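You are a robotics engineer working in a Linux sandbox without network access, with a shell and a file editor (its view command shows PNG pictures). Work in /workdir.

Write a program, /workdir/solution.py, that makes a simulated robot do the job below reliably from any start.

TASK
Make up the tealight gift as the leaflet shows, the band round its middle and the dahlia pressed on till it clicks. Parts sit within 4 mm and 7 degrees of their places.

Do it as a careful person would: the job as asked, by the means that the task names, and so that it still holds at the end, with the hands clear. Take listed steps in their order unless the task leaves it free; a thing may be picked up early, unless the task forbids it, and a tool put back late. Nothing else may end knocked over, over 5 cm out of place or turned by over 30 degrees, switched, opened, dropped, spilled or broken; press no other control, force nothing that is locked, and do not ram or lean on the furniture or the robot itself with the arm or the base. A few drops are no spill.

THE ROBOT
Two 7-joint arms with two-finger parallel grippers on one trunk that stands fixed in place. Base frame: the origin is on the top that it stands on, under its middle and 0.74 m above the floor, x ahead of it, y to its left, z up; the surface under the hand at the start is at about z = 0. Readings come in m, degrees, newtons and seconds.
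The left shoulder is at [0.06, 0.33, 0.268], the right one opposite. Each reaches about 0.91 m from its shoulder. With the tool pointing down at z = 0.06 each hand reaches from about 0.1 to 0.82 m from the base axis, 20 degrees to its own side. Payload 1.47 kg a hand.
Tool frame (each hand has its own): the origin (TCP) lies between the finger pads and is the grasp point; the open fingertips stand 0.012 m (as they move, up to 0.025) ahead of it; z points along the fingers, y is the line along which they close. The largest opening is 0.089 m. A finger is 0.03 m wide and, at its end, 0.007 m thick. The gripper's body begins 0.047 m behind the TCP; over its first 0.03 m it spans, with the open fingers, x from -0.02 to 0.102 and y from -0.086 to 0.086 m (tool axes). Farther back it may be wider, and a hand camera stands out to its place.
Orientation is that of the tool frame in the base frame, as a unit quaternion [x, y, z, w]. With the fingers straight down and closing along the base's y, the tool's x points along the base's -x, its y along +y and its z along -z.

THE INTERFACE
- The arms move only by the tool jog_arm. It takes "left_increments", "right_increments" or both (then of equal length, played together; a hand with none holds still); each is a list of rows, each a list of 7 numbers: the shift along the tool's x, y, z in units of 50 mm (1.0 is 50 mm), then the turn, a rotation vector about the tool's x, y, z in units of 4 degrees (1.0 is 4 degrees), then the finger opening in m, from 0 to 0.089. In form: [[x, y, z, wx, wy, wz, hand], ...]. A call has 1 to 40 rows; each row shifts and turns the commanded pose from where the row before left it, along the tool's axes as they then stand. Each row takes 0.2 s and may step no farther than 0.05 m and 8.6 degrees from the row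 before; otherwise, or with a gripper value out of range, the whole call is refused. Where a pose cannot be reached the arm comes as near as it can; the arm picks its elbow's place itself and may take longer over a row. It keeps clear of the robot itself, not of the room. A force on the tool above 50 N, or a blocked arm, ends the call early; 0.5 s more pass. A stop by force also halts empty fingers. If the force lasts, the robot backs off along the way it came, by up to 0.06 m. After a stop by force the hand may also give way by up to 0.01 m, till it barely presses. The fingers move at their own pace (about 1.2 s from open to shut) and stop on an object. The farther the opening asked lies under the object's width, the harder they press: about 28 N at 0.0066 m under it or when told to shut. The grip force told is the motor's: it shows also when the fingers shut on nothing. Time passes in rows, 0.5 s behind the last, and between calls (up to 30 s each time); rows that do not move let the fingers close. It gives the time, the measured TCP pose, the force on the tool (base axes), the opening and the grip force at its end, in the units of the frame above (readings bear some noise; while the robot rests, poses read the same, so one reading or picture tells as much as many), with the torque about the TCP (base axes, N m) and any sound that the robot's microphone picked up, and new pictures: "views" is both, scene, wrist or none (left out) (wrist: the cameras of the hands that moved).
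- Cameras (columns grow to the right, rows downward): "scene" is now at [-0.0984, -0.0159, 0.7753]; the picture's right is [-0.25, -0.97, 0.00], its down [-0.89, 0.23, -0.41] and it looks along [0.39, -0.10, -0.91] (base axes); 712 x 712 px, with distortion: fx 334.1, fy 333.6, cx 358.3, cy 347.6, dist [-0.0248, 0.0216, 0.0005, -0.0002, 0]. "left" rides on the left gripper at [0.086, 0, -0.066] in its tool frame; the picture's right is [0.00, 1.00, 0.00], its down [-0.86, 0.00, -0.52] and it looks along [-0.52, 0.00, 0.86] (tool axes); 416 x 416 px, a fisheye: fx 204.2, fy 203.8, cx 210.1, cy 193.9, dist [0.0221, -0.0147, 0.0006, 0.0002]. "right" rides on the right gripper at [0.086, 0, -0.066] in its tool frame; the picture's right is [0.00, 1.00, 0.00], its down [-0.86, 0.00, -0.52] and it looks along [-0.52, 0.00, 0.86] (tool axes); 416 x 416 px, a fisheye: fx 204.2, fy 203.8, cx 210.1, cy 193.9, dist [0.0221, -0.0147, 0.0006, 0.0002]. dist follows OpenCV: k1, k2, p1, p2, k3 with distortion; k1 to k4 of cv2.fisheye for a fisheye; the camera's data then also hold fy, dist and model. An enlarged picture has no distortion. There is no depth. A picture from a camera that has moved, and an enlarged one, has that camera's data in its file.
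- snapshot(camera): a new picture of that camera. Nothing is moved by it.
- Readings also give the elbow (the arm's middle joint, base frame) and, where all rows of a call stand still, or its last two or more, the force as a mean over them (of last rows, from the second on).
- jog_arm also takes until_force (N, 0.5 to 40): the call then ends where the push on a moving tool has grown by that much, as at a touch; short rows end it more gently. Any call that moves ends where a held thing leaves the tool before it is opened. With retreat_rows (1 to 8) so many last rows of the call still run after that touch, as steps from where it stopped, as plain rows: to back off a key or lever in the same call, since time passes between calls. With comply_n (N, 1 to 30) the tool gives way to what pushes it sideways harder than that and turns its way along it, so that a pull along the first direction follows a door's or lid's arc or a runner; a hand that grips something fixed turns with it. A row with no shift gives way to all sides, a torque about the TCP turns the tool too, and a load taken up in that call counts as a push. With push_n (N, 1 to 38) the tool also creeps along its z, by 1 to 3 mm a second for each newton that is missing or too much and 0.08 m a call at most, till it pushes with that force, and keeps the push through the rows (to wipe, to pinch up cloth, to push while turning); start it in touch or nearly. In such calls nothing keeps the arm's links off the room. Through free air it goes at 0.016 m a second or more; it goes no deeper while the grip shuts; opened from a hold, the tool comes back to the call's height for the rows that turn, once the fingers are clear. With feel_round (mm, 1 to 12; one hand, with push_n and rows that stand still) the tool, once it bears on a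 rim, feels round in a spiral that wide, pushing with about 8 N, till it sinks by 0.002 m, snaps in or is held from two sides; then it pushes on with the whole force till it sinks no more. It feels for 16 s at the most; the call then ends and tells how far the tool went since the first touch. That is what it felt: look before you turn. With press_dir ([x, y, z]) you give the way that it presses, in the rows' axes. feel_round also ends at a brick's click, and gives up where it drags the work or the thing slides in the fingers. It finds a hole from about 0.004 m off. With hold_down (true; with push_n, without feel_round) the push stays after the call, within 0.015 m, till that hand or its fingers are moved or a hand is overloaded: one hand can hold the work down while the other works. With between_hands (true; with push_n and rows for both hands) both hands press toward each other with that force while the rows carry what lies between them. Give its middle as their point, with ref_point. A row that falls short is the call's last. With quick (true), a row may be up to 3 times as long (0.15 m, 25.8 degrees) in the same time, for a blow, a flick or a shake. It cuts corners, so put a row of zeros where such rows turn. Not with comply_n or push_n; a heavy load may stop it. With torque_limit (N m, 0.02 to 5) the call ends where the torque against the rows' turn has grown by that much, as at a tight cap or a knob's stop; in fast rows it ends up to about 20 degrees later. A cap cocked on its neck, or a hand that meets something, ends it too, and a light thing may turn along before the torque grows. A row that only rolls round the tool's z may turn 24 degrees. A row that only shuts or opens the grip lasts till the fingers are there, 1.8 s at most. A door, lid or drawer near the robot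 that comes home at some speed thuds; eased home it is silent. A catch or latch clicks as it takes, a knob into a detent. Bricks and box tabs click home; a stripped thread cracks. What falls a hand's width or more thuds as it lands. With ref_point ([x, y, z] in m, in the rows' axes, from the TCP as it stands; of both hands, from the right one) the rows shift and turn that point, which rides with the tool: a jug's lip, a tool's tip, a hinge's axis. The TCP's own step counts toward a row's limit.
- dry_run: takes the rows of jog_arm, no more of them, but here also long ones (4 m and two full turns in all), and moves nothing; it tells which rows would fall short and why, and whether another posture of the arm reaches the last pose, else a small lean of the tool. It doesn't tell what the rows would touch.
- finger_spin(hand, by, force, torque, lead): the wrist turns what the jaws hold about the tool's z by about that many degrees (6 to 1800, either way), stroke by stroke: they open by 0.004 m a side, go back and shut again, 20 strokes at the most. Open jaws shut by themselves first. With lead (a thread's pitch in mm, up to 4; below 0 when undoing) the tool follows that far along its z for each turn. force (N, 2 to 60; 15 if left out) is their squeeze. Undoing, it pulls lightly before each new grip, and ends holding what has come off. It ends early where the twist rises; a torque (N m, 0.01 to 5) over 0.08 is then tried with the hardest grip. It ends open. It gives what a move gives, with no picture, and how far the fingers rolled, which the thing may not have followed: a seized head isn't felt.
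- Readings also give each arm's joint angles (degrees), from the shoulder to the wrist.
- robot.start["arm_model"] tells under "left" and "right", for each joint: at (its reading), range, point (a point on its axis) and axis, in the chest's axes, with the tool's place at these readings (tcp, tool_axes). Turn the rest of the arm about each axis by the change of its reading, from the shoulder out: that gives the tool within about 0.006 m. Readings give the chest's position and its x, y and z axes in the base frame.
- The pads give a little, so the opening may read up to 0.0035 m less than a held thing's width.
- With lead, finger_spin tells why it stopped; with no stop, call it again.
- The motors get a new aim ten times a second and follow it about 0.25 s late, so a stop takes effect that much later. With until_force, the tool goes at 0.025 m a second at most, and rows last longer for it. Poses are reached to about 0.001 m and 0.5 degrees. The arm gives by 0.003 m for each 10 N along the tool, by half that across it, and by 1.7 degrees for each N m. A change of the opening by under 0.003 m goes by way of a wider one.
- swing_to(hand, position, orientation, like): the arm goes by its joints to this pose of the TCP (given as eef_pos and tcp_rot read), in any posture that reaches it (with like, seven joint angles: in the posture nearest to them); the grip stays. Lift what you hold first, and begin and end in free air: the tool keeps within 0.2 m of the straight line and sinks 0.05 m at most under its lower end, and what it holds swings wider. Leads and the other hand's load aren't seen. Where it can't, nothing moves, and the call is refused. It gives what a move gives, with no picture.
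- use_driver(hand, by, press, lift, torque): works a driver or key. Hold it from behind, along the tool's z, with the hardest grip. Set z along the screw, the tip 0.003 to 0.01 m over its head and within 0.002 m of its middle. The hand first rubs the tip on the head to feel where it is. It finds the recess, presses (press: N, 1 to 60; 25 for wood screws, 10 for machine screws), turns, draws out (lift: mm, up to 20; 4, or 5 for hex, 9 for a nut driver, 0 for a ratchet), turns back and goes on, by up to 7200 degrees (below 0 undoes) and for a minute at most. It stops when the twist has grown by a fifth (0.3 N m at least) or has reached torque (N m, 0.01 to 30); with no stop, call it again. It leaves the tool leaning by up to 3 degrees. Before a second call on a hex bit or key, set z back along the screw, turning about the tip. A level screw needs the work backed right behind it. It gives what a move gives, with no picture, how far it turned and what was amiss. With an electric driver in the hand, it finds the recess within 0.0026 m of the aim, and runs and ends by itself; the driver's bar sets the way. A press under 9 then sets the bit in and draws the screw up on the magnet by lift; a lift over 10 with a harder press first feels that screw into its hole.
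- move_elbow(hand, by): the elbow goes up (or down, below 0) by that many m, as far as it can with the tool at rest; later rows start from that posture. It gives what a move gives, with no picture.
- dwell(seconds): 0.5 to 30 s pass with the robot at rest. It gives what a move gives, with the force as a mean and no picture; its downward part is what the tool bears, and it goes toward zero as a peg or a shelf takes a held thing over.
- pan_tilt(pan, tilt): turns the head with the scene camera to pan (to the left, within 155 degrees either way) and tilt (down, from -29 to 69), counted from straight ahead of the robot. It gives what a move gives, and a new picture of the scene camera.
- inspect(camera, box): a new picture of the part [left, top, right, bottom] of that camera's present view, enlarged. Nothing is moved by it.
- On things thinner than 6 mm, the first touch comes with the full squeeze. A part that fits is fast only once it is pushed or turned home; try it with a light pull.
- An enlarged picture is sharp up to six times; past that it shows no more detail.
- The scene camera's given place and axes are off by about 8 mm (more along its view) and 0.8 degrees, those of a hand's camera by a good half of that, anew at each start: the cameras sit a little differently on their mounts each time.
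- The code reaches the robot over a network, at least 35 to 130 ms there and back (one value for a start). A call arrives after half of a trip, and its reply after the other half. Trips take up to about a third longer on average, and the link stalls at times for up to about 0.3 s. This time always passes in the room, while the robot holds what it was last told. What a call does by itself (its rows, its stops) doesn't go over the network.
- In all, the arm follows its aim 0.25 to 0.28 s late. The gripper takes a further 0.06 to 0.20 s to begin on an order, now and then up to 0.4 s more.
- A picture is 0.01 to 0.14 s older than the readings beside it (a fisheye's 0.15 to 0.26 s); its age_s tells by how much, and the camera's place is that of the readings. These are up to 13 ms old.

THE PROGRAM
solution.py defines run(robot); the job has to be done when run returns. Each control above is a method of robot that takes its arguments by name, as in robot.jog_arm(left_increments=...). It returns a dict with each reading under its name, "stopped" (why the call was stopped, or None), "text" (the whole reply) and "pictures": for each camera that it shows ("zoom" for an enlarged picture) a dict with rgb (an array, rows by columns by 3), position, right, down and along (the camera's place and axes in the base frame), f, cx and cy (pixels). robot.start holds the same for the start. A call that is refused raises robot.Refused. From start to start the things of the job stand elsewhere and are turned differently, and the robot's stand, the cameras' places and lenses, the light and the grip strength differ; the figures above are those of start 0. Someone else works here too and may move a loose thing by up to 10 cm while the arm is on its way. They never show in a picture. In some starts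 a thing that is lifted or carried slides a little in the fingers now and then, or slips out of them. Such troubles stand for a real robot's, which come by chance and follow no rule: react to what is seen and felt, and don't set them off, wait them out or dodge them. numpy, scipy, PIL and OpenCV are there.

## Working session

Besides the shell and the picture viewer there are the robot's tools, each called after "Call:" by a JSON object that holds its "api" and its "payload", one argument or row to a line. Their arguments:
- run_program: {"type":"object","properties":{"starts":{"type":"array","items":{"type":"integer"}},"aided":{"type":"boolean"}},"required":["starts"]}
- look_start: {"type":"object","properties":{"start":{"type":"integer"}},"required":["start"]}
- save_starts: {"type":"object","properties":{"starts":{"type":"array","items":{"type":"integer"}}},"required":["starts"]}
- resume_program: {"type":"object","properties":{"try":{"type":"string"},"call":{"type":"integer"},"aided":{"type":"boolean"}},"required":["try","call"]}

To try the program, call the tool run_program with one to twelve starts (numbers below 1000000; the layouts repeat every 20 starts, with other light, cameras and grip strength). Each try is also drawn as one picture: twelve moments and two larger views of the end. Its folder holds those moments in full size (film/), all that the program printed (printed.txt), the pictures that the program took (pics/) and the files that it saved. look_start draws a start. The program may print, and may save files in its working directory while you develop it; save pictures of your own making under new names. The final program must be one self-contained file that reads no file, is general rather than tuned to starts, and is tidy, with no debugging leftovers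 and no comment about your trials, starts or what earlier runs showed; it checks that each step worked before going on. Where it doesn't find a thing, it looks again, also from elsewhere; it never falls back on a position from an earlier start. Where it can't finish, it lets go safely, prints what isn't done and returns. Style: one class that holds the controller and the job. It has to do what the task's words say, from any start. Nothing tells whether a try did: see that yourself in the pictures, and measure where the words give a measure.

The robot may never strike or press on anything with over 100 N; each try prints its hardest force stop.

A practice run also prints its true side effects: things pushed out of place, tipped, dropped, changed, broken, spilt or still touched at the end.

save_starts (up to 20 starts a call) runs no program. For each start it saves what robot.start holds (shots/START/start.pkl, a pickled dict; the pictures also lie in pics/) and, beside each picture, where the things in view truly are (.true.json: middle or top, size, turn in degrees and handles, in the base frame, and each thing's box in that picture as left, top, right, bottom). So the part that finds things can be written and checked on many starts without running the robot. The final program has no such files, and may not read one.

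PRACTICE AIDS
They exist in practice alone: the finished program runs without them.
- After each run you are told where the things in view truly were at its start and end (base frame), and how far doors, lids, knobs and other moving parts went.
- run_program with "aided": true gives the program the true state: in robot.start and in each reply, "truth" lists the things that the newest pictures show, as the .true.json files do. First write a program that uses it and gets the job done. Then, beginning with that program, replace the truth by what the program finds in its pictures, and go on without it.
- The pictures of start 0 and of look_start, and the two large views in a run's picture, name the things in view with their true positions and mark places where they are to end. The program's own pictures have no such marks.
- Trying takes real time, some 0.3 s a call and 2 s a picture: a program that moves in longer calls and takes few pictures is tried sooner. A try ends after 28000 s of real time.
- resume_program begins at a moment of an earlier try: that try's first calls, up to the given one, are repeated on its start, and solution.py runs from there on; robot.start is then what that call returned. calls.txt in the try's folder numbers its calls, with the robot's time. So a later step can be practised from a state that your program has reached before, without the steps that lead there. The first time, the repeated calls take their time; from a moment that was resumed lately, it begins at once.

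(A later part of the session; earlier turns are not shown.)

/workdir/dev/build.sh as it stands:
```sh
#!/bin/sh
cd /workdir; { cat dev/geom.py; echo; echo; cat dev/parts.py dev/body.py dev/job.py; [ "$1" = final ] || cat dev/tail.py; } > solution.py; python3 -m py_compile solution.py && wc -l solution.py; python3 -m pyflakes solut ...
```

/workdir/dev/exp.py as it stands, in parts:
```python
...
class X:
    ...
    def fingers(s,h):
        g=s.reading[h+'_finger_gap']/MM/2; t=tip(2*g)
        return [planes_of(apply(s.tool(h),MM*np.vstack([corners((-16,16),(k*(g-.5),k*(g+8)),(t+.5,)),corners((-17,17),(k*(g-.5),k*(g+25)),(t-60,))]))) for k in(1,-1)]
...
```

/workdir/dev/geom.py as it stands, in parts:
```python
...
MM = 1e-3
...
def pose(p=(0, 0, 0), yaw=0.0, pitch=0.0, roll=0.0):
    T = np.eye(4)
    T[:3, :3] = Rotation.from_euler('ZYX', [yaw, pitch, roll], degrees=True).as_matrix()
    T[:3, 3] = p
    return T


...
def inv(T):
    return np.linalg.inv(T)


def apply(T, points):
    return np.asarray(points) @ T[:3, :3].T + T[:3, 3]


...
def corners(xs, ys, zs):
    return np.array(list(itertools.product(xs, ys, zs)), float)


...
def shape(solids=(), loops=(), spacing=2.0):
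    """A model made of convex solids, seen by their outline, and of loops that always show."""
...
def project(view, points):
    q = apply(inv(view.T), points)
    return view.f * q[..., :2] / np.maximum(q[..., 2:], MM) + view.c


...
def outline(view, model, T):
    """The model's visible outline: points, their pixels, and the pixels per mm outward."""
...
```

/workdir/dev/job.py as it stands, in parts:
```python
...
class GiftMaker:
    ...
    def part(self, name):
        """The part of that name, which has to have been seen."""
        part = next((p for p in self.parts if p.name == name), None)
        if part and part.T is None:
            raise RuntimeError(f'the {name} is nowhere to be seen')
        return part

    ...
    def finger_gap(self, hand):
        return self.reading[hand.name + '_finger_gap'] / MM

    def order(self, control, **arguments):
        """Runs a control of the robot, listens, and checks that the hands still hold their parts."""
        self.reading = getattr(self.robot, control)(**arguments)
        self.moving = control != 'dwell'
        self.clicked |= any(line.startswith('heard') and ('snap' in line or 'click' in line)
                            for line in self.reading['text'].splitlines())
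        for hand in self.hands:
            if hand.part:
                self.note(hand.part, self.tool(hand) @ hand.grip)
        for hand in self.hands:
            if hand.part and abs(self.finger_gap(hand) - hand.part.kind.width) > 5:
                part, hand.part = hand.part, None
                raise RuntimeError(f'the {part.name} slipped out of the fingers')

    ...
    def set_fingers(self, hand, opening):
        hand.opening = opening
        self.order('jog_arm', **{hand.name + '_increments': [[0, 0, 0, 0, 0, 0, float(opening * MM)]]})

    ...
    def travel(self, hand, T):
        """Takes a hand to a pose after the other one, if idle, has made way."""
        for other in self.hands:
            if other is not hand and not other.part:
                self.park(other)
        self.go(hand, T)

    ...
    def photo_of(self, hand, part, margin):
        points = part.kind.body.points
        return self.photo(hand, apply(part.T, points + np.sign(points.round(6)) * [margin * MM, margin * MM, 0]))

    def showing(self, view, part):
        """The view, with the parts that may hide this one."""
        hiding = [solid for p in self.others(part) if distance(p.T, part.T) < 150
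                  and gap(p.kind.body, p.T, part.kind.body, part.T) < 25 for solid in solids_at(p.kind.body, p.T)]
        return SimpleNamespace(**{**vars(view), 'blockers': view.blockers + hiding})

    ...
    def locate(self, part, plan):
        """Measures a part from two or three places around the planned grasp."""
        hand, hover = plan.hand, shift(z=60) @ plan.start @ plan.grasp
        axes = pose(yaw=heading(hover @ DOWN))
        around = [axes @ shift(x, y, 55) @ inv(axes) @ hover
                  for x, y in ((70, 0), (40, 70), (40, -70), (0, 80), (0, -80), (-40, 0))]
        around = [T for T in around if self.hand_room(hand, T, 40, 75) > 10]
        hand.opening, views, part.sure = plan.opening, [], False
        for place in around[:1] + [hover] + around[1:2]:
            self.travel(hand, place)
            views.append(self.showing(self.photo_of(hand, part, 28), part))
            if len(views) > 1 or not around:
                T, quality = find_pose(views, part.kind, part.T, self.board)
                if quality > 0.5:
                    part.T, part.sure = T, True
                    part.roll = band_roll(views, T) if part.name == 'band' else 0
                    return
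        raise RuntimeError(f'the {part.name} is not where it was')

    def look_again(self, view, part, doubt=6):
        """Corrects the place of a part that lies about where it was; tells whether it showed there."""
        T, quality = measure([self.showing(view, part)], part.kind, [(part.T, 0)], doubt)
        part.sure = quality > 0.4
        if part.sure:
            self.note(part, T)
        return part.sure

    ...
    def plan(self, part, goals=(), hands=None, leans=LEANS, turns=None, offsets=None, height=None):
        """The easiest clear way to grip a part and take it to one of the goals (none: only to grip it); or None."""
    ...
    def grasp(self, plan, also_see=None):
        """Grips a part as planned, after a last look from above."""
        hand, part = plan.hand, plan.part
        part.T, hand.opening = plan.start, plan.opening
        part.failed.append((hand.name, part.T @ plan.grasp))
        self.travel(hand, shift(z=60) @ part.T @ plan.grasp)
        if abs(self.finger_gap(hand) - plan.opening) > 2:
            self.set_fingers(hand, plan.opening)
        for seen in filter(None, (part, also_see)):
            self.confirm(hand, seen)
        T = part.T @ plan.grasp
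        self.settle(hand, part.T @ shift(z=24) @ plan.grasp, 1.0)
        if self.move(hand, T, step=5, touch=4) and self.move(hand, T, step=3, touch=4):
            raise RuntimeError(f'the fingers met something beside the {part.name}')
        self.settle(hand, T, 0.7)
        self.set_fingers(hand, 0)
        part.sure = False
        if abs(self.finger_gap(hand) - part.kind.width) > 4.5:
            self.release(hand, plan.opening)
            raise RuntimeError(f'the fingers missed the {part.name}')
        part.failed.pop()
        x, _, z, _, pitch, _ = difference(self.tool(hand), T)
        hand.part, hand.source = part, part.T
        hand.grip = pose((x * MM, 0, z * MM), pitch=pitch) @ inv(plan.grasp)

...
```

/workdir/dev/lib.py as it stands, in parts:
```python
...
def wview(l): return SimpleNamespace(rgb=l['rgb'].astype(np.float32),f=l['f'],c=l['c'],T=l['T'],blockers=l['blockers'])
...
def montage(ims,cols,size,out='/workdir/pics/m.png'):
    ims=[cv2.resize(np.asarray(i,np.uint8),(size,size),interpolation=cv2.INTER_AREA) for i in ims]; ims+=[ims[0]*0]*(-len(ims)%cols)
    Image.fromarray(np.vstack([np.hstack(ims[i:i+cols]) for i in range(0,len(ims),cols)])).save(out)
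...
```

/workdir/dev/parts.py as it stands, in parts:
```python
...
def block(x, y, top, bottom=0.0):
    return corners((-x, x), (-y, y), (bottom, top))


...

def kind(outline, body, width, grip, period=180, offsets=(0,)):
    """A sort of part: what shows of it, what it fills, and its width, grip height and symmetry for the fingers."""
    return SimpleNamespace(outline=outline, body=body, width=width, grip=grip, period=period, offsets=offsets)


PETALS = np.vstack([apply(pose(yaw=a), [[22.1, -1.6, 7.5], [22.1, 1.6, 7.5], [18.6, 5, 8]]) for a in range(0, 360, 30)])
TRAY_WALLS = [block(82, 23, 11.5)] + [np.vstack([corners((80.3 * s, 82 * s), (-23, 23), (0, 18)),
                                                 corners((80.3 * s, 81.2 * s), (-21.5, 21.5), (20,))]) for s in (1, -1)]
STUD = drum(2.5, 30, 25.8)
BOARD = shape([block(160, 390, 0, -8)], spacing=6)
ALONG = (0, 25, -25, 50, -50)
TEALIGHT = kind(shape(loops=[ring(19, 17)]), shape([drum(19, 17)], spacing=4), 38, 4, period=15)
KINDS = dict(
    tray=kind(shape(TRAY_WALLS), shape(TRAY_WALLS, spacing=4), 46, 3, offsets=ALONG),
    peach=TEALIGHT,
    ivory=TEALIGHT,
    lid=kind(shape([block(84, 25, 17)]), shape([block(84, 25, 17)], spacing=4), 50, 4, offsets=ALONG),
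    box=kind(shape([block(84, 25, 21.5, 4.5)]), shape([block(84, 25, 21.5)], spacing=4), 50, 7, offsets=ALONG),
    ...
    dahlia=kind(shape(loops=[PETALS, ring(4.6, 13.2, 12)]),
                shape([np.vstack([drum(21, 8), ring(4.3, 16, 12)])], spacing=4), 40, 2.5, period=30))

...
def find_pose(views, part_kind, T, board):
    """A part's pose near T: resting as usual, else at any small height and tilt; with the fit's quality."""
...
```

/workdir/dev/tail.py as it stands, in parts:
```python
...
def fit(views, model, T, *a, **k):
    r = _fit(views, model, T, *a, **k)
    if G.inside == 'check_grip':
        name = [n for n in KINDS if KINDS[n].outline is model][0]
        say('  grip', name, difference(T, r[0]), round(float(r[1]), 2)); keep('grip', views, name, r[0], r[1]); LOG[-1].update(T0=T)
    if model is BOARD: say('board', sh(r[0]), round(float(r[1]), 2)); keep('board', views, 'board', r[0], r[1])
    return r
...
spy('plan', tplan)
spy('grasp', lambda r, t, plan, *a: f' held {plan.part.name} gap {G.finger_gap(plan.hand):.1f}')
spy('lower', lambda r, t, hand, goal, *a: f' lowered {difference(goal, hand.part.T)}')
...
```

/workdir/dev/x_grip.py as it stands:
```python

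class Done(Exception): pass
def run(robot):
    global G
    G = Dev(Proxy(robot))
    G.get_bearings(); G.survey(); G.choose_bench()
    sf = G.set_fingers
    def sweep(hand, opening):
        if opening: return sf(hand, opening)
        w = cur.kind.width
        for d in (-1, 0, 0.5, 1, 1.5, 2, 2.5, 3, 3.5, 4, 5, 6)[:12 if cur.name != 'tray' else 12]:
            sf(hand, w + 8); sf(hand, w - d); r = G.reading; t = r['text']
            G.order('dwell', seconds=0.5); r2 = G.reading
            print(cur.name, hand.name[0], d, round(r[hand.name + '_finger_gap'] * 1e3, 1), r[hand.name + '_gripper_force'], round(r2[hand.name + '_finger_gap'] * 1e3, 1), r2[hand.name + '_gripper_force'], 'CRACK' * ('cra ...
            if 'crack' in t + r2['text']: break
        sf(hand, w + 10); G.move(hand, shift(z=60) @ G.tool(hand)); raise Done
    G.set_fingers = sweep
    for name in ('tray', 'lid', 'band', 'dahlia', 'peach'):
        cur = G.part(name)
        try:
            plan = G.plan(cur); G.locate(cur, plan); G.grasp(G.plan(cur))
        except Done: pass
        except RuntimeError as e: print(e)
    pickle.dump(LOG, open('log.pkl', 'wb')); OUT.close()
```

View /workdir/pics/m.png

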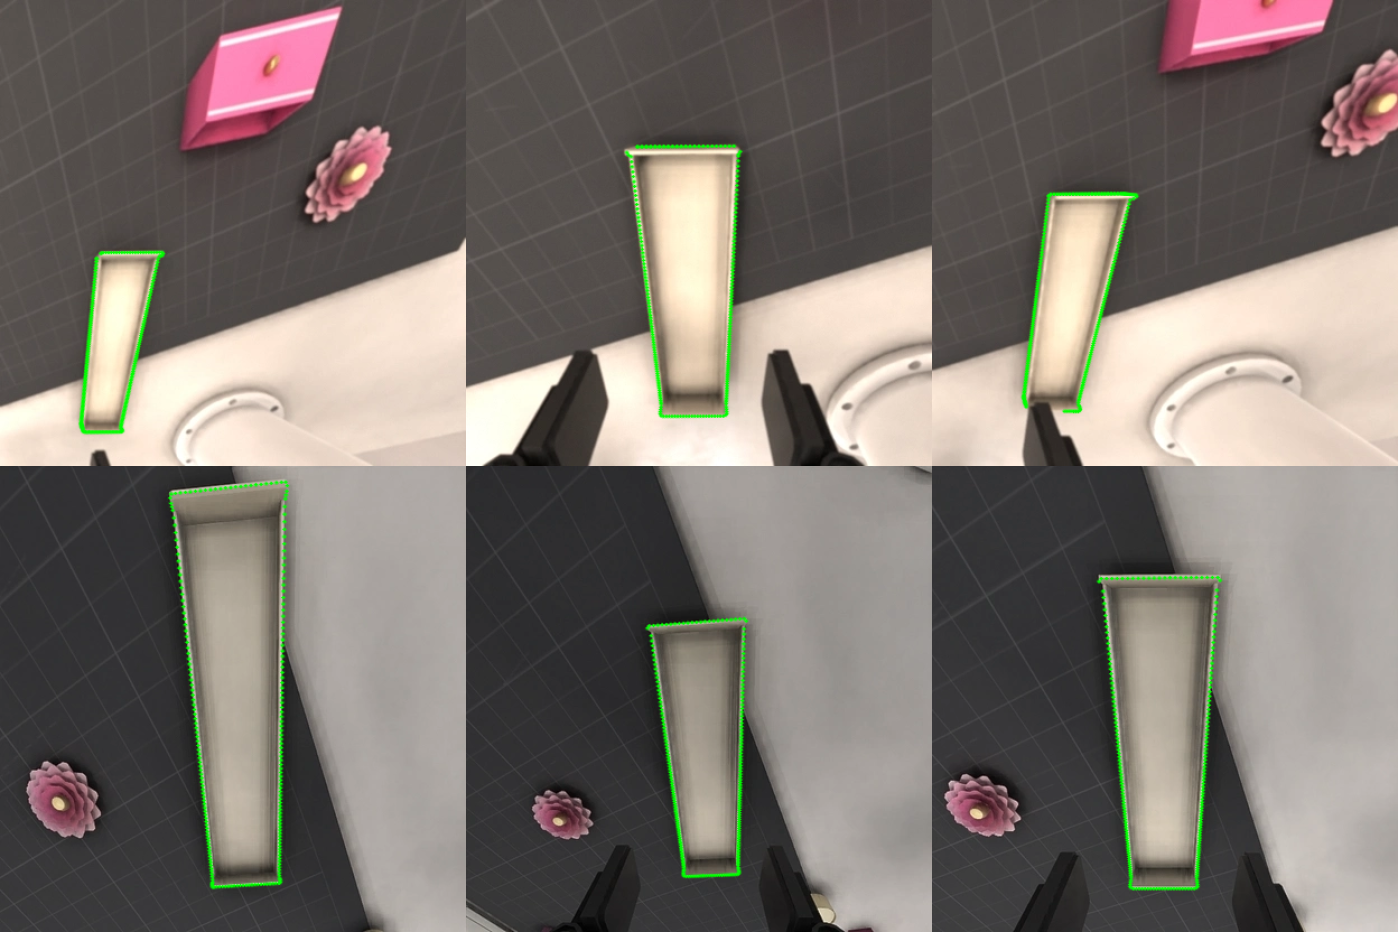

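```bash
cd /workdir; cat > dev/t_end.py <<'EOF'
exec(open('/workdir/dev/lib.py').read())
def unpack(v): return SimpleNamespace(**{**vars(v),'rgb':cv2.imdecode(v.rgb,1).astype(np.float32)})
ims=[]
for run,T0 in (('021_start20',None),('021_start37',None)):
    L=[l for l in pickle.load(open(f'/workdir/runs/{run}/log.pkl','rb')) if l['model']=='tray']
    T=L[-1]['T'] if run.endswith('20') else L[0]['T']
    vs=L[-1]['views'] if run.endswith('20') else L[0]['views']+L[1]['views']
    for v in map(unpack,vs):
        for s in (1,-1):
            c=project(v,apply(T,np.array([[s*82,0,12]])*MM))[0]; r=np.linalg.norm(project(v,apply(T,np.array([[s*82,30,12]])*MM))[0]-c)
            k=330/(2*r); M=np.array([[k,0,165-k*c[0]],[0,k,165-k*c[1]]])
            im=cv2.warpAffine(v.rgb,M,(330,330),flags=cv2.INTER_CUBIC).clip(0,255).astype(np.uint8)
            P,uv,o=outline(v,KINDS['tray'].outline,T)
            for a in uv: cv2.circle(im,tuple(np.rint((a*k+M[:,2])*16).astype(int)),12,(0,255,0),-1,cv2.LINE_AA,4)
            ims.append(im); print(len(ims),(apply(inv(T),v.T[:3,3])*1e3).round(),s)
montage(ims,4,330)
EOF
python3 dev/t_end.py
```

```text
1 [-53. -63. 206.] 1
2 [-53. -63. 206.] -1
3 [-92.   8. 151.] 1
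4 [-92.   8. 151.] -1
5 [-90. -75. 206.] 1
6 [-90. -75. 206.] -1
7 [  7.  -2. 209.] 1
8 [  7.  -2. 209.] -1
9 [-63.   3. 154.] 1
10 [-63.   3. 154.] -1
11 [-60.   3. 153.] 1
12 [-60.   3. 153.] -1
```

View /workdir/pics/m.png

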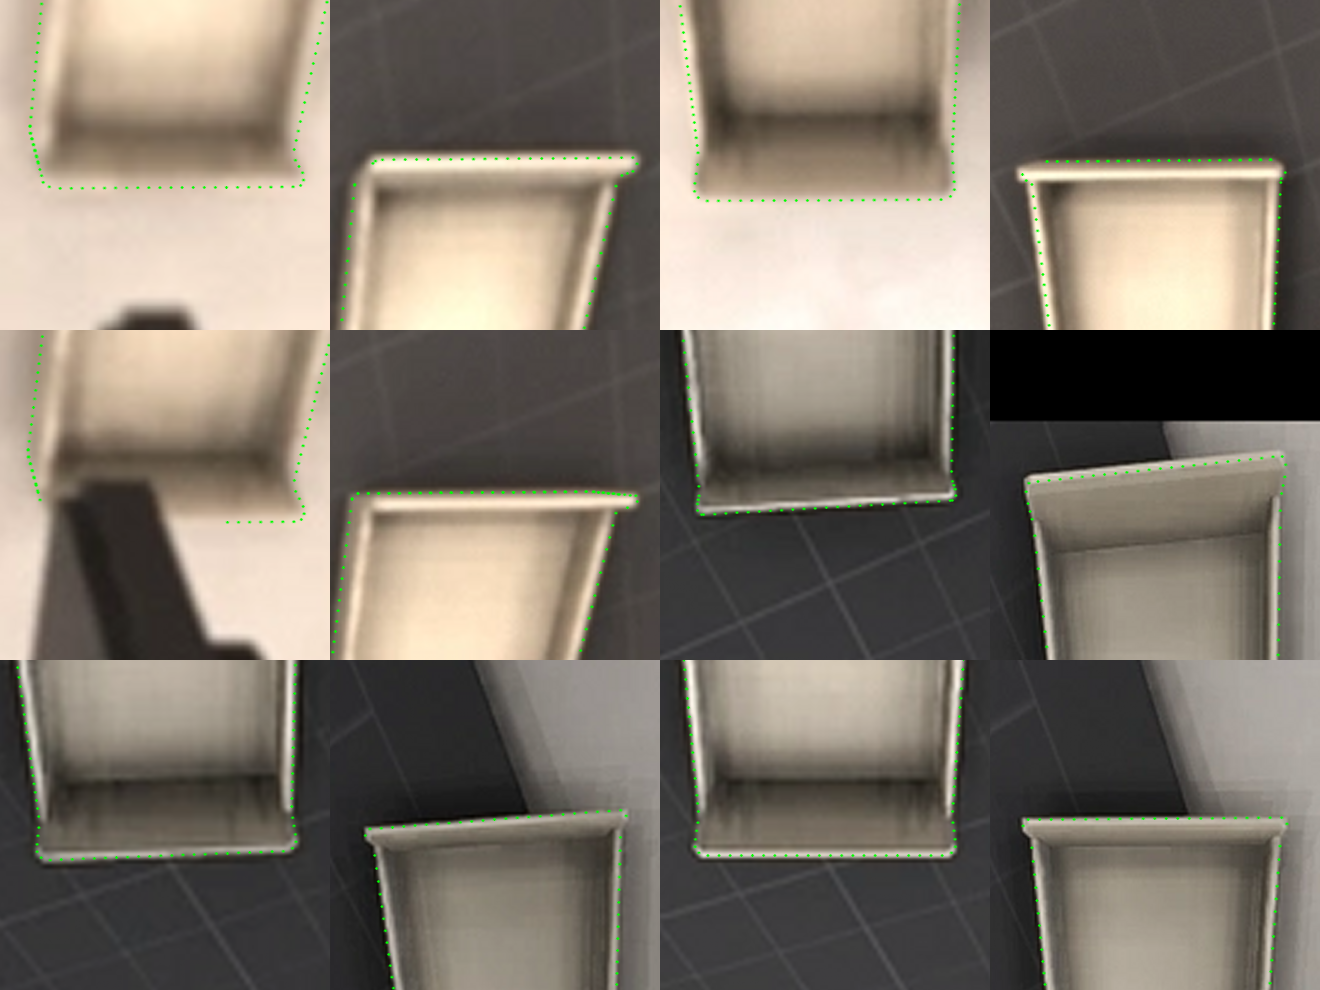

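```bash
cd /workdir; cat dev/t_loc.py; ls runs
```

```text
exec(open('dev/lib.py').read())
rng=np.random.default_rng(0); ims=[]
for f in sorted(glob.glob('runs/014*')+glob.glob('runs/016*')):
    L=pickle.load(open(f+'/log.pkl','rb')); TR=layout(int(f.split('start')[1]))
    B=[t for t in TR if 'board' in t['name']][0]; B=pose((*B['centre'][:2],.008),B['yaw']+90)
    P={}
    for l in L:
        if l['tag']=='part': P.setdefault(id(l['thing']),[]).append(l)
    print(f[-2:],end=' ')
    for ls in P.values():
        t=ls[0]['thing']; name=short(t); K=KINDS[name]; V=[wview(l) for l in ls]
        T0=pose((*t['centre'][:2],.008),t['yaw']); G=T0@pose((*rng.uniform(-.008,.008,2),0),rng.uniform(-4,4)+(name=='dahlia')*rng.uniform(0,30))
        t0=time.time(); T1,q1=measure(V[:1],K,resting_poses(K,G,B,12),15); T1,q1=measure(V[:1],K,resting_poses(K,T1,B,3),5); 
        T2,q2=measure(V,K,resting_poses(K,T1,B,3),5); qw=measure(V[:1],K,resting_poses(K,G@shift(35,20),B,12),15)[1]
        c=apply(T2,[0,0,t['size'][2]/2]); e=np.hypot(*(c[:2]-t['centre'][:2]))*1e3
        (t['tilt'] or q2<.6 or tilt(T2)>1 or qw>.35) and print(f"{name[:3]} {q1:.2f}/{q2:.2f}({qw:.1f})/{e:.0f}"+(f"/t{tilt(T1):.0f},{tilt(T2):.0f},{t['tilt']}" if t['tilt'] or tilt(T2)>1 else '')+(f"/y{wrap(heading(T2)-t['yaw'],30):.0f}" if name=='dahlia' else ''),end='  ')
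        if name=='band': R=band_roll(V[:1],T1),band_roll(V[1:],T2)
        if q2<.7 or t['tilt'] or e>1.5: ims+=[draw(v,K.outline,T2) for v in V]
    print('\n    ',[{k:round(float(v),2) for k,v in r.items()} for r in R],round(time.time()-t0,1))
montage(ims[:24],6,260)
002_start0
003_start0
004_start0
005_start0
006_start14
007_start14
008_start14
009_start14
010_start14
011_start14
012_start14
013_start14
014_start24
014_start31
014_start37
015_start28
015_start29
016_start20
016_start22
016_start28
016_start29
016_start30
016_start33
017_start14
018_start14
019_start14
020_start20
021_start20
021_start37
```

```bash
cd /workdir; cat > dev/t_tray.py <<'EOF'
exec(open('dev/lib.py').read())
def unpack(v): return SimpleNamespace(**{**vars(v),'rgb':cv2.imdecode(v.rgb,1).astype(np.float32)})
D=[]
for f in sorted(glob.glob('runs/014*')+glob.glob('runs/016*')):
    L=pickle.load(open(f+'/log.pkl','rb'))
    ls=[l for l in L if l['tag']=='part' and 'tray' in l['thing']['name'] and not l['thing']['tilt']]
    if ls: t=ls[0]['thing']; D.append(([wview(l) for l in ls],pose((*t['centre'][:2],.008),t['yaw'])))
for run in ('021_start20','021_start37'):
    L=[l for l in pickle.load(open(f'/workdir/runs/{run}/log.pkl','rb')) if l['model']=='tray']
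    D.append(([unpack(v) for v in (L[-1]['views'] if run.endswith('20') else L[0]['views']+L[1]['views'])],L[-1]['T']))
for top,h,w,side,wall in ((81.2,20,21.5,23,11.5),(81.6,20,21.5,23,11.5),(82,20,21.5,23,11.5),(82,20,22.5,23,11.5),(82.3,20,22.5,23,11.5),(82,20,22.5,23.2,12)):
    M=shape([block(82,side,wall)]+[np.vstack([corners((80.3*s,82*s),(-23,23),(0,18)),corners((80.3*s,top*s),(-w,w),(h,))]) for s in (1,-1)])
    a=[];b=[]
    for V,T in D:
        T,q=fit(V,M,T,[3,3,0,0,0,2],T[:3,:3]); a.append(q); b+=[fit([v],M,T,[3,3,0,0,0,2],T[:3,:3])[1] for v in V]
    print(top,h,w,side,np.array(a),np.mean(a).round(2),'\n   ',np.sort(b)[:10],np.mean(b).round(2))
EOF
python3 dev/t_tray.py
```

```text
81.2 20 21.5 23 [1.   0.67 0.95 0.76 0.9  0.64 0.63 0.48 0.63] 0.74 
    [0.33 0.45 0.49 0.51 0.51 0.54 0.55 0.55 0.66 0.69] 0.73
81.6 20 21.5 23 [1.   0.97 0.95 0.77 0.9  0.79 0.66 0.48 0.92] 0.83 
    [0.45 0.55 0.55 0.66 0.69 0.78 0.82 0.86 0.9  0.91] 0.84
82 20 21.5 23 [1.   0.97 0.75 0.77 0.91 0.79 0.76 0.47 0.73] 0.79 
    [0.48 0.53 0.55 0.66 0.67 0.74 0.78 0.79 0.87 0.9 ] 0.83
82 20 22.5 23 [1.   0.97 0.75 0.76 0.9  0.78 0.75 0.47 0.73] 0.79 
    [0.47 0.52 0.53 0.55 0.66 0.67 0.77 0.78 0.89 0.9 ] 0.82
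82.3 20 22.5 23 [0.76 0.86 0.74 0.76 0.84 0.78 0.75 0.47 0.83] 0.76 
    [0.47 0.52 0.52 0.55 0.58 0.63 0.65 0.67 0.67 0.84] 0.78
82 20 22.5 23.2 [1.   1.   0.75 0.95 0.91 0.77 0.9  0.56 0.74] 0.84 
    [0.44 0.53 0.62 0.67 0.71 0.74 0.8  0.8  0.89 0.93] 0.84
```

```bash
cd /workdir; python3 - <<'EOF'
import re
p=open('dev/parts.py').read()
p=p.replace("""TRAY_WALLS = [block(82, 23, 11.5)] + [np.vstack([corners((80.3 * s, 82 * s), (-23, 23), (0, 18)),
                                                 corners((80.3 * s, 81.2 * s), (-21.5, 21.5), (20,))]) for s in (1, -1)]
""","""TRAY_WALLS = [block(82, 23.1, 12)] + [corners((80.3 * s, 81.7 * s), (-22.6, 22.6), (1, 20)) for s in (1, -1)]
""")
open('dev/parts.py','w').write(p)
j=open('dev/job.py').read()
j=j.replace("""        for place in around[:1] + [hover] + around[1:2]:
            self.travel(hand, place)
            views.append(self.showing(self.photo_of(hand, part, 28), part))
            if len(views) > 1 or not around:
                T, quality = find_pose(views, part.kind, part.T, self.board)
                if quality > 0.5:
""","""        places = around[:1] + [hover] + around[1:2]
        for place in places:
            self.travel(hand, place)
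            views.append(self.showing(self.photo_of(hand, part, 28), part))
            if len(views) > 1 or not around:
                T, quality = find_pose(views, part.kind, part.T, self.board)
                if quality > (0.38 if place is places[-1] else 0.55):
""")
j=j.replace("part.sure = quality > 0.4\n","part.sure = quality > 0.35\n")
open('dev/job.py','w').write(j)
EOF
cat >> dev/t_tray.py <<'EOF'
M=KINDS['tray'].outline; a=[];b=[]
for V,T in D:
    T,q=fit(V,M,T,[3,3,0,0,0,2],T[:3,:3]); a.append(q); b+=[fit([v],M,T,[3,3,0,0,0,2],T[:3,:3])[1] for v in V]
print(np.array(a),np.mean(a).round(2),'\n   ',np.sort(b)[:10],np.mean(b).round(2))
EOF
python3 dev/t_tray.py | tail -2
sed -i "s/for name in ('tray', 'lid', 'band', 'dahlia', 'peach')/for name in ('tray',)/; s/(-1, 0, 0.5, 1, 1.5, 2, 2.5, 3, 3.5, 4, 5, 6)\[:12 if cur.name != 'tray' else 12\]/(0, 1, 1.5, 2, 2.5, 3, 3.5, 4, 4.5, 5, 6, 7, 8)/" dev/x_grip.py; dev/build.sh; cat dev/x_grip.py >> solution.py
```

```text
[0.97 0.98 0.93 0.92 0.79 0.79 0.6  0.49 0.91] 0.82 
    [0.5  0.7  0.71 0.71 0.72 0.78 0.87 0.87 0.88 0.89] 0.86
1506 solution.py
```

Call:
{"api": "run_program", "payload": {
  "starts": [20,37]
}}

```text
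start 20: the program ran to its end; ended at 145 s after 107 calls; force stops 0; side effects: none; picture: runs/022_start20/film.png
truly, at the start (base frame, m): slim card tray middle [0.215, -0.205, 0.018], turned -20.0 degrees; peach tealight middle [0.214, 0.212, 0.017], turned 100.0 degrees; ivory tealight middle [0.374, 0.253, 0.017], turned 179.0 degrees; ivory tealight middle [0.212, 0.042, 0.017], turned -32.0 degrees; peach tealight middle [0.456, 0.17, 0.017], turned 54.0 degrees; slim flowered lid middle [0.477, -0.251, 0.016], turned 97.0 degrees; ribbon band middle [0.342, -0.306, 0.023], turned 168.0 degrees; paper dahlia middle [0.282, -0.378, 0.016], turned 177.0 degrees; leaflet middle [0.634, -0.1, 0.133], turned -90.0 degrees; black project board middle [0.361, -0.1, 0.004], turned -90.0 degrees
truly, at the end (base frame, m): slim card tray middle [0.215, -0.206, 0.018], turned -20.0 degrees; peach tealight middle [0.214, 0.212, 0.017], turned 100.0 degrees; ivory tealight middle [0.374, 0.253, 0.017], turned 179.0 degrees; ivory tealight middle [0.212, 0.042, 0.017], turned -32.0 degrees; peach tealight middle [0.456, 0.17, 0.017], turned 54.0 degrees; slim flowered lid middle [0.477, -0.251, 0.016], turned 97.0 degrees; ribbon band middle [0.342, -0.306, 0.023], turned 168.0 degrees; paper dahlia middle [0.282, -0.378, 0.016], turned 177.0 degrees; black project board middle [0.361, -0.1, 0.004], turned -90.0 degrees; leaflet middle [0.634, -0.1, 0.133], turned -90.0 degrees

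start 37: the program ran to its end; ended at 133 s after 105 calls; force stops 0; side effects: none; picture: runs/022_start37/film.png
truly, at the start (base frame, m): slim card tray middle [0.24, -0.198, 0.018], turned -113.0 degrees; peach tealight middle [0.385, 0.34, 0.017], turned 167.0 degrees; ivory tealight middle [0.207, -0.02, 0.017], turned -22.0 degrees; ivory tealight middle [0.318, 0.085, 0.017], turned 113.0 degrees; peach tealight middle [0.473, 0.135, 0.017], turned -52.0 degrees; slim flowered lid middle [0.452, -0.031, 0.016], turned 127.0 degrees; ribbon band middle [0.168, 0.089, 0.013], turned 165.0 degrees; paper dahlia middle [0.351, -0.217, 0.016], turned 16.0 degrees; leaflet middle [0.634, 0.0, 0.133], turned -90.0 degrees; black project board middle [0.361, 0.0, 0.004], turned -90.0 degrees
truly, at the end (base frame, m): slim card tray middle [0.241, -0.198, 0.018], turned -113.0 degrees; peach tealight middle [0.385, 0.34, 0.017], turned 167.0 degrees; ivory tealight middle [0.207, -0.02, 0.017], turned -22.0 degrees; ivory tealight middle [0.318, 0.085, 0.017], turned 113.0 degrees; peach tealight middle [0.473, 0.135, 0.017], turned -52.0 degrees; slim flowered lid middle [0.452, -0.031, 0.016], turned 127.0 degrees; ribbon band middle [0.168, 0.089, 0.013], turned 165.0 degrees; paper dahlia middle [0.351, -0.217, 0.016], turned 16.0 degrees; black project board middle [0.361, 0.0, 0.004], turned -90.0 degrees; leaflet middle [0.634, 0.0, 0.133], turned -90.0 degrees
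```

```bash
cd /workdir; tail -n +15 runs/022_start20/log.txt; tail -n +15 runs/022_start37/log.txt
```

```text
[50 66s]  plan tray 0 0.1s l c8 o64 lean0 off-0 j7 54
[57 79s]   pose tray 2 [ 215.5 -205.3    8. ] y160.2 t0.0 0.39 moved 2.6
[60 84s]   pose tray 3 [ 214.9 -204.9    8. ] y160.3 t0.0 0.51 moved 3.3
[60 84s]  plan tray 0 0.1s l c10 o64 lean0 off-25 j7 52
[63 90s]   look tray [ 0.  0. -0.] 0.76
tray l 0 45.6 0.4 45.6 0.1 
tray l 1 45.8 2.0 45.8 1.0 
tray l 1.5 45.7 2.0 45.7 2.2 
tray l 2 45.1 4.4 45.1 4.8 
tray l 2.5 45.3 5.7 45.3 5.7 
tray l 3 45.4 5.3 45.4 5.6 
tray l 3.5 45.3 7.4 45.3 7.4 
tray l 4 45.4 8.5 45.4 8.3 
tray l 4.5 44.9 10.5 44.9 10.2 
tray l 5 44.8 13.1 44.8 12.7 
tray l 6 44.3 14.0 44.3 14.7 
tray l 7 43.7 15.4 43.7 14.4 
tray l 8 43.6 14.6 43.6 15.1 
[50 66s]  plan tray 0 0.1s l c10 o64 lean0 off25 j7 -45
[57 79s]   pose tray 2 [ 240. -198.    8.] y67.2 t0.0 0.9 moved 4.4
[57 79s]  plan tray 0 0.1s l c17 o64 lean0 off25 j7 -43
[60 82s]   look tray [ 0.2 -0.  -0. ] 0.88
tray l 0 46.1 0.7 46.1 0.4 
tray l 1 45.5 1.5 45.5 1.8 
tray l 1.5 45.4 2.2 45.4 2.1 
tray l 2 45.7 4.2 45.7 4.0 
tray l 2.5 45.3 5.3 45.3 5.1 
tray l 3 45.0 5.5 45.0 5.0 
tray l 3.5 45.2 6.9 45.2 7.1 
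tray l 4 45.3 8.0 45.3 8.3 
tray l 4.5 45.2 7.9 45.2 8.0 
tray l 5 44.8 10.2 44.8 10.1 
tray l 6 44.0 10.8 44.0 11.1 
tray l 7 43.1 11.1 43.1 11.9 
tray l 8 42.8 12.0 42.8 12.2 
```

```bash
cd /workdir; python3 - <<'EOF'
p=open('dev/parts.py').read()
p=p.replace('''def kind(outline, body, width, grip, period=180, offsets=(0,)):
    """A sort of part: what shows of it, what it fills, and its width, grip height and symmetry for the fingers."""
    return SimpleNamespace(outline=outline, body=body, width=width, grip=grip, period=period, offsets=offsets)
''','''def kind(outline, body, width, grip, period=180, offsets=(0,), squeeze=5.0):
    """A sort of part: what shows of it, what it fills, and its width, grip height and symmetry for the fingers.

    Card is crushed by the full grip, so the fingers are only asked to close to squeeze mm under the width.
    """
    return SimpleNamespace(outline=outline, body=body, width=width, grip=grip, period=period, offsets=offsets,
                           squeeze=squeeze)
''')
p=p.replace("46, 3, offsets=ALONG)","46, 3, offsets=ALONG, squeeze=4.0)").replace("spacing=4), 38, 4, period=15)","spacing=4), 37.6, 4, period=15)").replace("spacing=4), 40, 2.5, period=30)","spacing=4), 41, 2.5, period=30)")
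open('dev/parts.py','w').write(p)
j=open('dev/job.py').read()
j=j.replace('''    def order(self, control''','''    def feels(self, hand, part):
        """Whether the fingers press on something as wide as the part."""
        return self.reading[hand.name + '_gripper_force'] > 2 and abs(self.finger_gap(hand) - part.kind.width) < 3.5

    def order(self, control''')
j=j.replace("if hand.part and abs(self.finger_gap(hand) - hand.part.kind.width) > 5:","if hand.part and not self.feels(hand, hand.part):")
j=j.replace("self.set_fingers(hand, 0)","self.set_fingers(hand, part.kind.width - part.kind.squeeze)")
j=j.replace("if abs(self.finger_gap(hand) - part.kind.width) > 4.5:","if not self.feels(hand, part):")
open('dev/job.py','w').write(j)
t=open('dev/tail.py').read()
t=t.replace("gap {G.finger_gap(plan.hand):.1f}'","gap {G.finger_gap(plan.hand):.1f} {G.reading[plan.hand.name+\"_gripper_force\"]}N'")
open('dev/tail.py','w').write(t)
EOF
dev/build.sh
```

```text
1514 solution.py
```

Call:
{"api": "run_program", "payload": {
  "starts": [20,14]
}}

```text
start 20: the program ran to its end; ended at 792 s after 606 calls; force stops 0; side effects: none; picture: runs/023_start20/film.png
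truly, at the start (base frame, m): slim card tray middle [0.215, -0.205, 0.018], turned -20.0 degrees; peach tealight middle [0.214, 0.212, 0.017], turned 100.0 degrees; ivory tealight middle [0.374, 0.253, 0.017], turned 179.0 degrees; ivory tealight middle [0.212, 0.042, 0.017], turned -32.0 degrees; peach tealight middle [0.456, 0.17, 0.017], turned 54.0 degrees; slim flowered lid middle [0.477, -0.251, 0.016], turned 97.0 degrees; ribbon band middle [0.342, -0.306, 0.023], turned 168.0 degrees; paper dahlia middle [0.282, -0.378, 0.016], turned 177.0 degrees; leaflet middle [0.634, -0.1, 0.133], turned -90.0 degrees; black project board middle [0.361, -0.1, 0.004], turned -90.0 degrees
truly, at the end (base frame, m): slim card tray middle [0.328, 0.243, 0.018], turned -90.0 degrees; peach tealight middle [0.328, 0.183, 0.019], turned -170.0 degrees; ivory tealight middle [0.329, 0.222, 0.019], turned 178.0 degrees; ivory tealight middle [0.329, 0.265, 0.019], turned -32.0 degrees; peach tealight middle [0.328, 0.304, 0.019], turned 54.0 degrees; slim flowered lid middle [0.329, 0.243, 0.021], turned 90.0 degrees; ribbon band middle [0.329, 0.353, 0.015], turned 89.0 degrees; paper dahlia middle [0.282, -0.378, 0.016], turned 177.0 degrees
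Trouble with the band: the band has shifted in the fingers.
Trouble with the band: the box is not where it was.
Trouble with the band: the box is not where it was.
Trouble with the band: the box is not where it was.
Trouble with the band: the box is not where it was.
Trouble with the band: the box is not where it was.
Trouble with the band: the box is not where it was.
Trouble with the band: the box is not where it was.
Trouble with the band: the box is not where it was.
Trouble with the band: the box is not where it was.
Trouble with the band: the box is not where it was.
Trouble with the band: the box is not where it was.
Trouble with the band: the box is not where it was.
Trouble with the band: the box is not where it was.
Trouble with the band: the box is not where it was.
Not done: the band, and whatever follows it on the leaflet.

start 14: the program ran to its end; ended at 1060 s after 870 calls; force stops 0; side effects: none; picture: runs/023_start14/film.png
truly, at the start (base frame, m): slim card tray middle [0.307, -0.173, 0.018], turned -114.0 degrees; peach tealight middle [0.345, 0.051, 0.017], turned -85.0 degrees; ivory tealight middle [0.368, 0.263, 0.017], turned 33.0 degrees; ivory tealight middle [0.233, -0.027, 0.017], turned 172.0 degrees; peach tealight middle [0.318, 0.199, 0.017], turned -157.0 degrees; slim flowered lid middle [0.438, -0.123, 0.016], turned -94.0 degrees; ribbon band middle [0.438, -0.347, 0.023], turned 94.0 degrees; paper dahlia middle [0.311, -0.352, 0.016], turned 120.0 degrees; leaflet middle [0.624, -0.114, 0.133], turned -88.0 degrees; black project board middle [0.346, -0.078, 0.004], turned -90.0 degrees
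truly, at the end (base frame, m): slim card tray middle [0.328, 0.253, 0.018], turned -90.0 degrees; peach tealight middle [0.329, 0.312, 0.019], turned -85.0 degrees; ivory tealight middle [0.329, 0.273, 0.019], turned 33.0 degrees; ivory tealight middle [0.329, 0.234, 0.019], turned 171.0 degrees; peach tealight middle [0.329, 0.193, 0.019], turned -158.0 degrees; slim flowered lid middle [0.328, 0.253, 0.021], turned -90.0 degrees; ribbon band middle [0.329, 0.371, 0.015], turned 90.0 degrees; paper dahlia middle [0.311, -0.352, 0.016], turned 120.0 degrees
Trouble with the band: the band slipped out of the fingers.
Trouble with the band: the band won't go over the end of the box.
Trouble with the band: the right hand fell short of its goal.
Trouble with the band: the box is not where it was.
Trouble with the band: the band has shifted in the fingers.
Trouble with the band: the band has shifted in the fingers.
Trouble with the band: the band is not where it was.
Trouble with the band: the band has shifted in the fingers.
Trouble with the band: the box is not where it was.
Trouble with the band: the box is not where it was.
Trouble with the band: the box is not where it was.
Trouble with the band: the box is not where it was.
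Trouble with the band: the band has shifted in the fingers.
Trouble with the band: the band is not where it was.
Trouble with the band: the band is not where it was.
Not done: the band, and whatever follows it on the leaflet.
```

```bash
cd /workdir; grep -v "  found" runs/023_start20/log.txt | sed -n 8,125p | cut -c1-200
```

```text
[50 66s] STEP the tray
[50 66s] bench [328.   0.   8.] y89.9 t0.0
[50 66s] STEP the tray
[50 66s]  plan tray 2 0.1s l c22 o64 lean0 off-0 j7 54 -> [328.   0.   8.] y89.9 t0.0
[57 79s]   pose tray 2 [ 215.7 -205.3    8. ] y160.3 t0.0 0.39 moved 2.5
[60 84s]   pose tray 3 [ 215.5 -205.2    8. ] y160.3 t0.0 0.52 moved 2.6
[60 84s]  plan tray 2 0.1s l c24 o64 lean0 off-25 j7 52 -> [328.   0.   8.] y89.9 t0.0
[63 90s]   look tray [ 0.5 -0.1 -0. ] 0.77
[67 96s]  held tray gap 44.7 10.1N
[71 103s]  lowered [ 0.4 -1.4 -0.3  0.1  0.3 -0.2]
[73 106s] STEP the tray
[73 106s]  plan tray 2 0.1s r c0 o64 lean0 off-0 j7 -39 -> [328.   0.   8.] y-90.1 t0.0
[82 116s]   pose tray 2 [329.3   0.3   8. ] y89.6 t0.0 0.89 moved 0.1
[82 116s] STEP the peach tealights
[82 116s]  plan peach 2 0.1s r c5 o56 lean0 off-0 j7 -39 -> [329.7  60.3   9.3] y-90.4 t0.0
[89 123s]   pose peach 2 [456.1 170.3   8. ] y0.0 t0.0 1.0 moved 3.0
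[89 123s]  plan peach 2 0.1s l c5 o56 lean0 off-0 j7 -68 -> [329.7  60.3   9.3] y89.6 t0.0
[95 130s]   look peach [-0.1  0.1  0. ] 1.0
[100 137s]  held peach gap 37.3 13.5N
[104 141s]   grip peach [-0.1 -0.1  0.3  0.  -0.6 -0. ] 0.98
[105 141s]   look tray [0.4 0.  0.1] 0.9
[115 151s]  lowered [ 0.2  1.   0.8  0.1 -0.2  0. ]
[119 155s]   look tray [-0.2 -0.2  0.2] 0.57
[119 155s]   look peach [0.3 0.2 0. ] 0.44
[119 155s] STEP the peach tealights
[119 155s]  plan peach 2 0.1s r c20 o56 lean0 off-0 j7 59 -> [329.3 -59.6   9.3] y-90.1 t0.0
[127 165s]   pose peach 2 [214.5 211.9   8. ] y0.0 t0.0 0.99 moved 1.5
[127 165s]  plan peach 2 0.2s r c22 o56 lean0 off-0 j7 74 -> [329.3 -59.6   9.3] y-90.1 t0.0
[130 168s]   look peach [0.2 0.1 0. ] 1.0
[136 175s]  held peach gap 37.1 13.5N
[140 181s]   grip peach [ 0.2  0.1 -0.1 -0.  -0.6  0. ] 0.97
[141 181s]   look tray [-0.2 -0.1 -0.2] 0.91
[151 192s]  lowered [-0.  -0.9  0.6 -0.2  0.2 -0. ]
[155 196s]   look tray [-0.1  0.2 -0.3] 0.75
[155 196s]   look peach [ 1.8 -2.3  0. ] 0.25
[155 196s]   look peach [-0.8  1.4  0. ] 0.48
[155 196s] STEP the peach tealights
[155 196s]  plan peach 2 0.4s r c37 o56 lean0 off-0 j7 -44 -> [328.6 -59.9   9.3] y-90.7 t0.0
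[161 202s]   pose peach 2 [328.8 -60.5   9.9] y-90.7 t0.0 0.69 moved 1.2
[161 202s] STEP the ivory tealights
[161 202s]  plan ivory 2 0.0s l c4 o56 lean0 off-0 j7 -28 -> [329.6  20.1   9.3] y89.3 t0.0
[169 212s]   pose peach 2 [212.  42.   8.] y-0.0 t0.0 0.74 moved 2.0
[169 212s]  plan ivory 2 0.0s r c4 o56 lean0 off-0 j7 -22 -> [329.6  20.1   9.3] y-90.7 t0.0
[175 222s]   look peach [-0.3  0.5 -0. ] 0.73
[183 230s]  held ivory gap 37.7 13.3N
[187 235s]   grip peach [ 0.3  0.1 -0.  -0.  -0.7 -0. ] 0.99
[188 235s]   look tray [ 0.8 -0.2  0.4] 0.84
[192 240s]  lowered [-1.5  0.2  0.6 -0.2  0.2 -0. ]
[196 244s]   look tray [-0.7 -0.  -0. ] 0.95
[196 244s]   look peach [ 0.2 -0.8 -0. ] 0.53
[196 244s]   look peach [ 0.9 -1.5  0. ] 0.5
[196 244s]   look peach [-1.2  0.1 -0. ] 0.53
[196 244s] STEP the ivory tealights
[196 244s]  plan ivory 2 0.0s l c8 o56 lean0 off-0 j7 -76 -> [329.5 -19.7   9.3] y89.7 t0.0
[204 254s]   pose peach 2 [373.9 253.1   8. ] y-0.0 t0.0 0.97 moved 2.4
[204 254s]  plan ivory 2 0.1s l c8 o56 lean0 off-0 j7 -76 -> [329.5 -19.7   9.3] y89.7 t0.0
[205 254s]   look peach [-0.1 -0.   0. ] 0.93
[212 262s]  held ivory gap 38.1 16.3N
[216 267s]   grip peach [ 0.1  0.   0.1 -0.  -0.7  0. ] 0.98
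[217 267s]   look tray [-0.3  0.5  0.1] 0.73
[226 277s]  lowered [-0.6 -0.3  0.7 -0.   0.2 -0.3]
[230 281s]   look tray [ 0.8 -0.2 -0. ] 0.95
[230 281s]   look peach [-0.1 -0.3 -0. ] 0.54
[230 281s]   look peach [-0.6  0.  -0. ] 0.46
[230 281s]   look peach [ 1.2 -0.  -0. ] 0.46
[230 281s]   look peach [-0.4  0.1 -0. ] 0.51
[230 281s] STEP the lid
[230 281s]  plan lid 2 0.1s r c10 o68 lean0 off-0 j7 -85 -> [329.3   0.8  12.5] y-90.3 t0.0
[239 292s]   pose lid 2 [ 477.1 -250.9    8. ] y97.1 t0.0 0.9 moved 3.1
[239 292s]  plan lid 2 0.1s r c12 o68 lean0 off-0 j7 -86 -> [329.3   0.8  12.5] y-90.3 t0.0
[240 292s]   look lid [ 0.1  0.  -0. ] 0.86
[246 300s]  held lid gap 50.1 16.4N
[250 305s]   grip lid [-0.6  0.  -0.7 -0.  -0.   0. ] 0.85
[251 305s]   look tray [ 0.   0.1 -0.2] 0.88
[260 314s]  lowered [-0.3 -0.1  0.2 -0.2  0.1  0. ]
[262 317s] STEP the lid
[262 317s]  plan lid 2 0.3s l c33 o68 lean0 off-0 j7 -40 -> [329.3   0.8  12.5] y89.5 t0.0
[271 327s]   pose lid 2 [329.1   0.7  12.7] y-90.5 t0.0 0.86 moved 0.4
[271 327s] STEP the lid
[271 327s] STEP the band
[271 327s]  plan band 2 0.1s l c71 o73 lean20 off1 j7 54 -> [328.5 354.6   0. ] y89.9 t0.0
[279 337s]   pose band 2 [ 342.  -305.9    8. ] y167.6 t0.0 1.0 moved 4.6
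[279 337s]  plan band 2 0.1s l c67 o73 lean20 off1 j7 54 -> [328.5 354.6   0. ] y89.9 t0.0
[282 340s]   look band [ 0.3  0.1 -0. ] 1.0
[287 347s]  held band gap 54.3 16.1N
[291 358s]  lowered [-1.7 -0.8 -0.1  0.1  0.  -0.1]
[293 361s] STEP the band
[293 361s]  plan band 2 0.0s l c30 o73 lean20 off1 j7 -95 -> [328.5 354.6   0. ] y89.9 t0.0
[299 366s]   pose band 2 [329.1 352.6   0. ] y89.8 t0.0 0.92 moved 0.4
[299 366s] STEP the band
[299 366s]  plan box 0 0.0s r c2 o68 lean0 off-0 j7 -39
[308 377s]   pose box 2 [329.    0.6   8. ] y89.5 t0.0 0.93 moved 0.1
[308 377s] STEP the band
[308 377s]  plan box 0 0.0s r c61 o68 lean12 off-72 j7 134
[313 384s]   look box [-0.3 -0.  -0. ] 0.74
[316 390s]  held box gap 50.1 16.3N
[324 400s]  plan band 0 0.0s l c36 o73 lean12 off-3 j7 84
[328 405s]   look band [0.6 0.2 0. ] 0.96
[329 405s]   look box [-0.9 -0.5 -0.3] 0.88
[334 412s]  held band gap 54.7 15.9N
[337 414s]   grip band [-6.2 -0.   3.  -0.  -4.1  0. ] 0.24
[337 414s] TROUBLE in check_grip the band has shifted in the fingers
[349 428s] missing [] 1.3s
[349 428s] STEP the band
[349 428s]  plan band 2 0.0s l c31 o73 lean20 off1 j7 -92 -> [328.5 354.6   0. ] y89.9 t0.0
[356 438s]   pose band 2 [329.5 352.9   0. ] y-91.2 t0.0 0.8 moved 4.9
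[356 438s] STEP the band
[356 438s]  plan box 0 0.0s r c1 o68 lean0 off-0 j7 -26
[365 450s]   pose box 2 [328.9 243.3   8. ] y89.8 t0.0 0.93 moved 17.4
[365 450s] STEP the band
[365 450s]  plan box 0 0.0s r c79 o68 lean12 off-72 j7 152
[370 459s]   look box [4.1 0.1 0. ] 0.26
[370 459s] TROUBLE in confirm the box is not where it was
[376 464s] missing [] 1.6s
[376 464s] STEP the band
[376 464s]  plan box 0 0.0s r c1 o68 lean0 off-0 j7 -26
[383 476s]   pose box 2 [329.  243.2   8. ] y89.8 t0.0 0.94 moved 17.2
[383 476s] STEP the band
```

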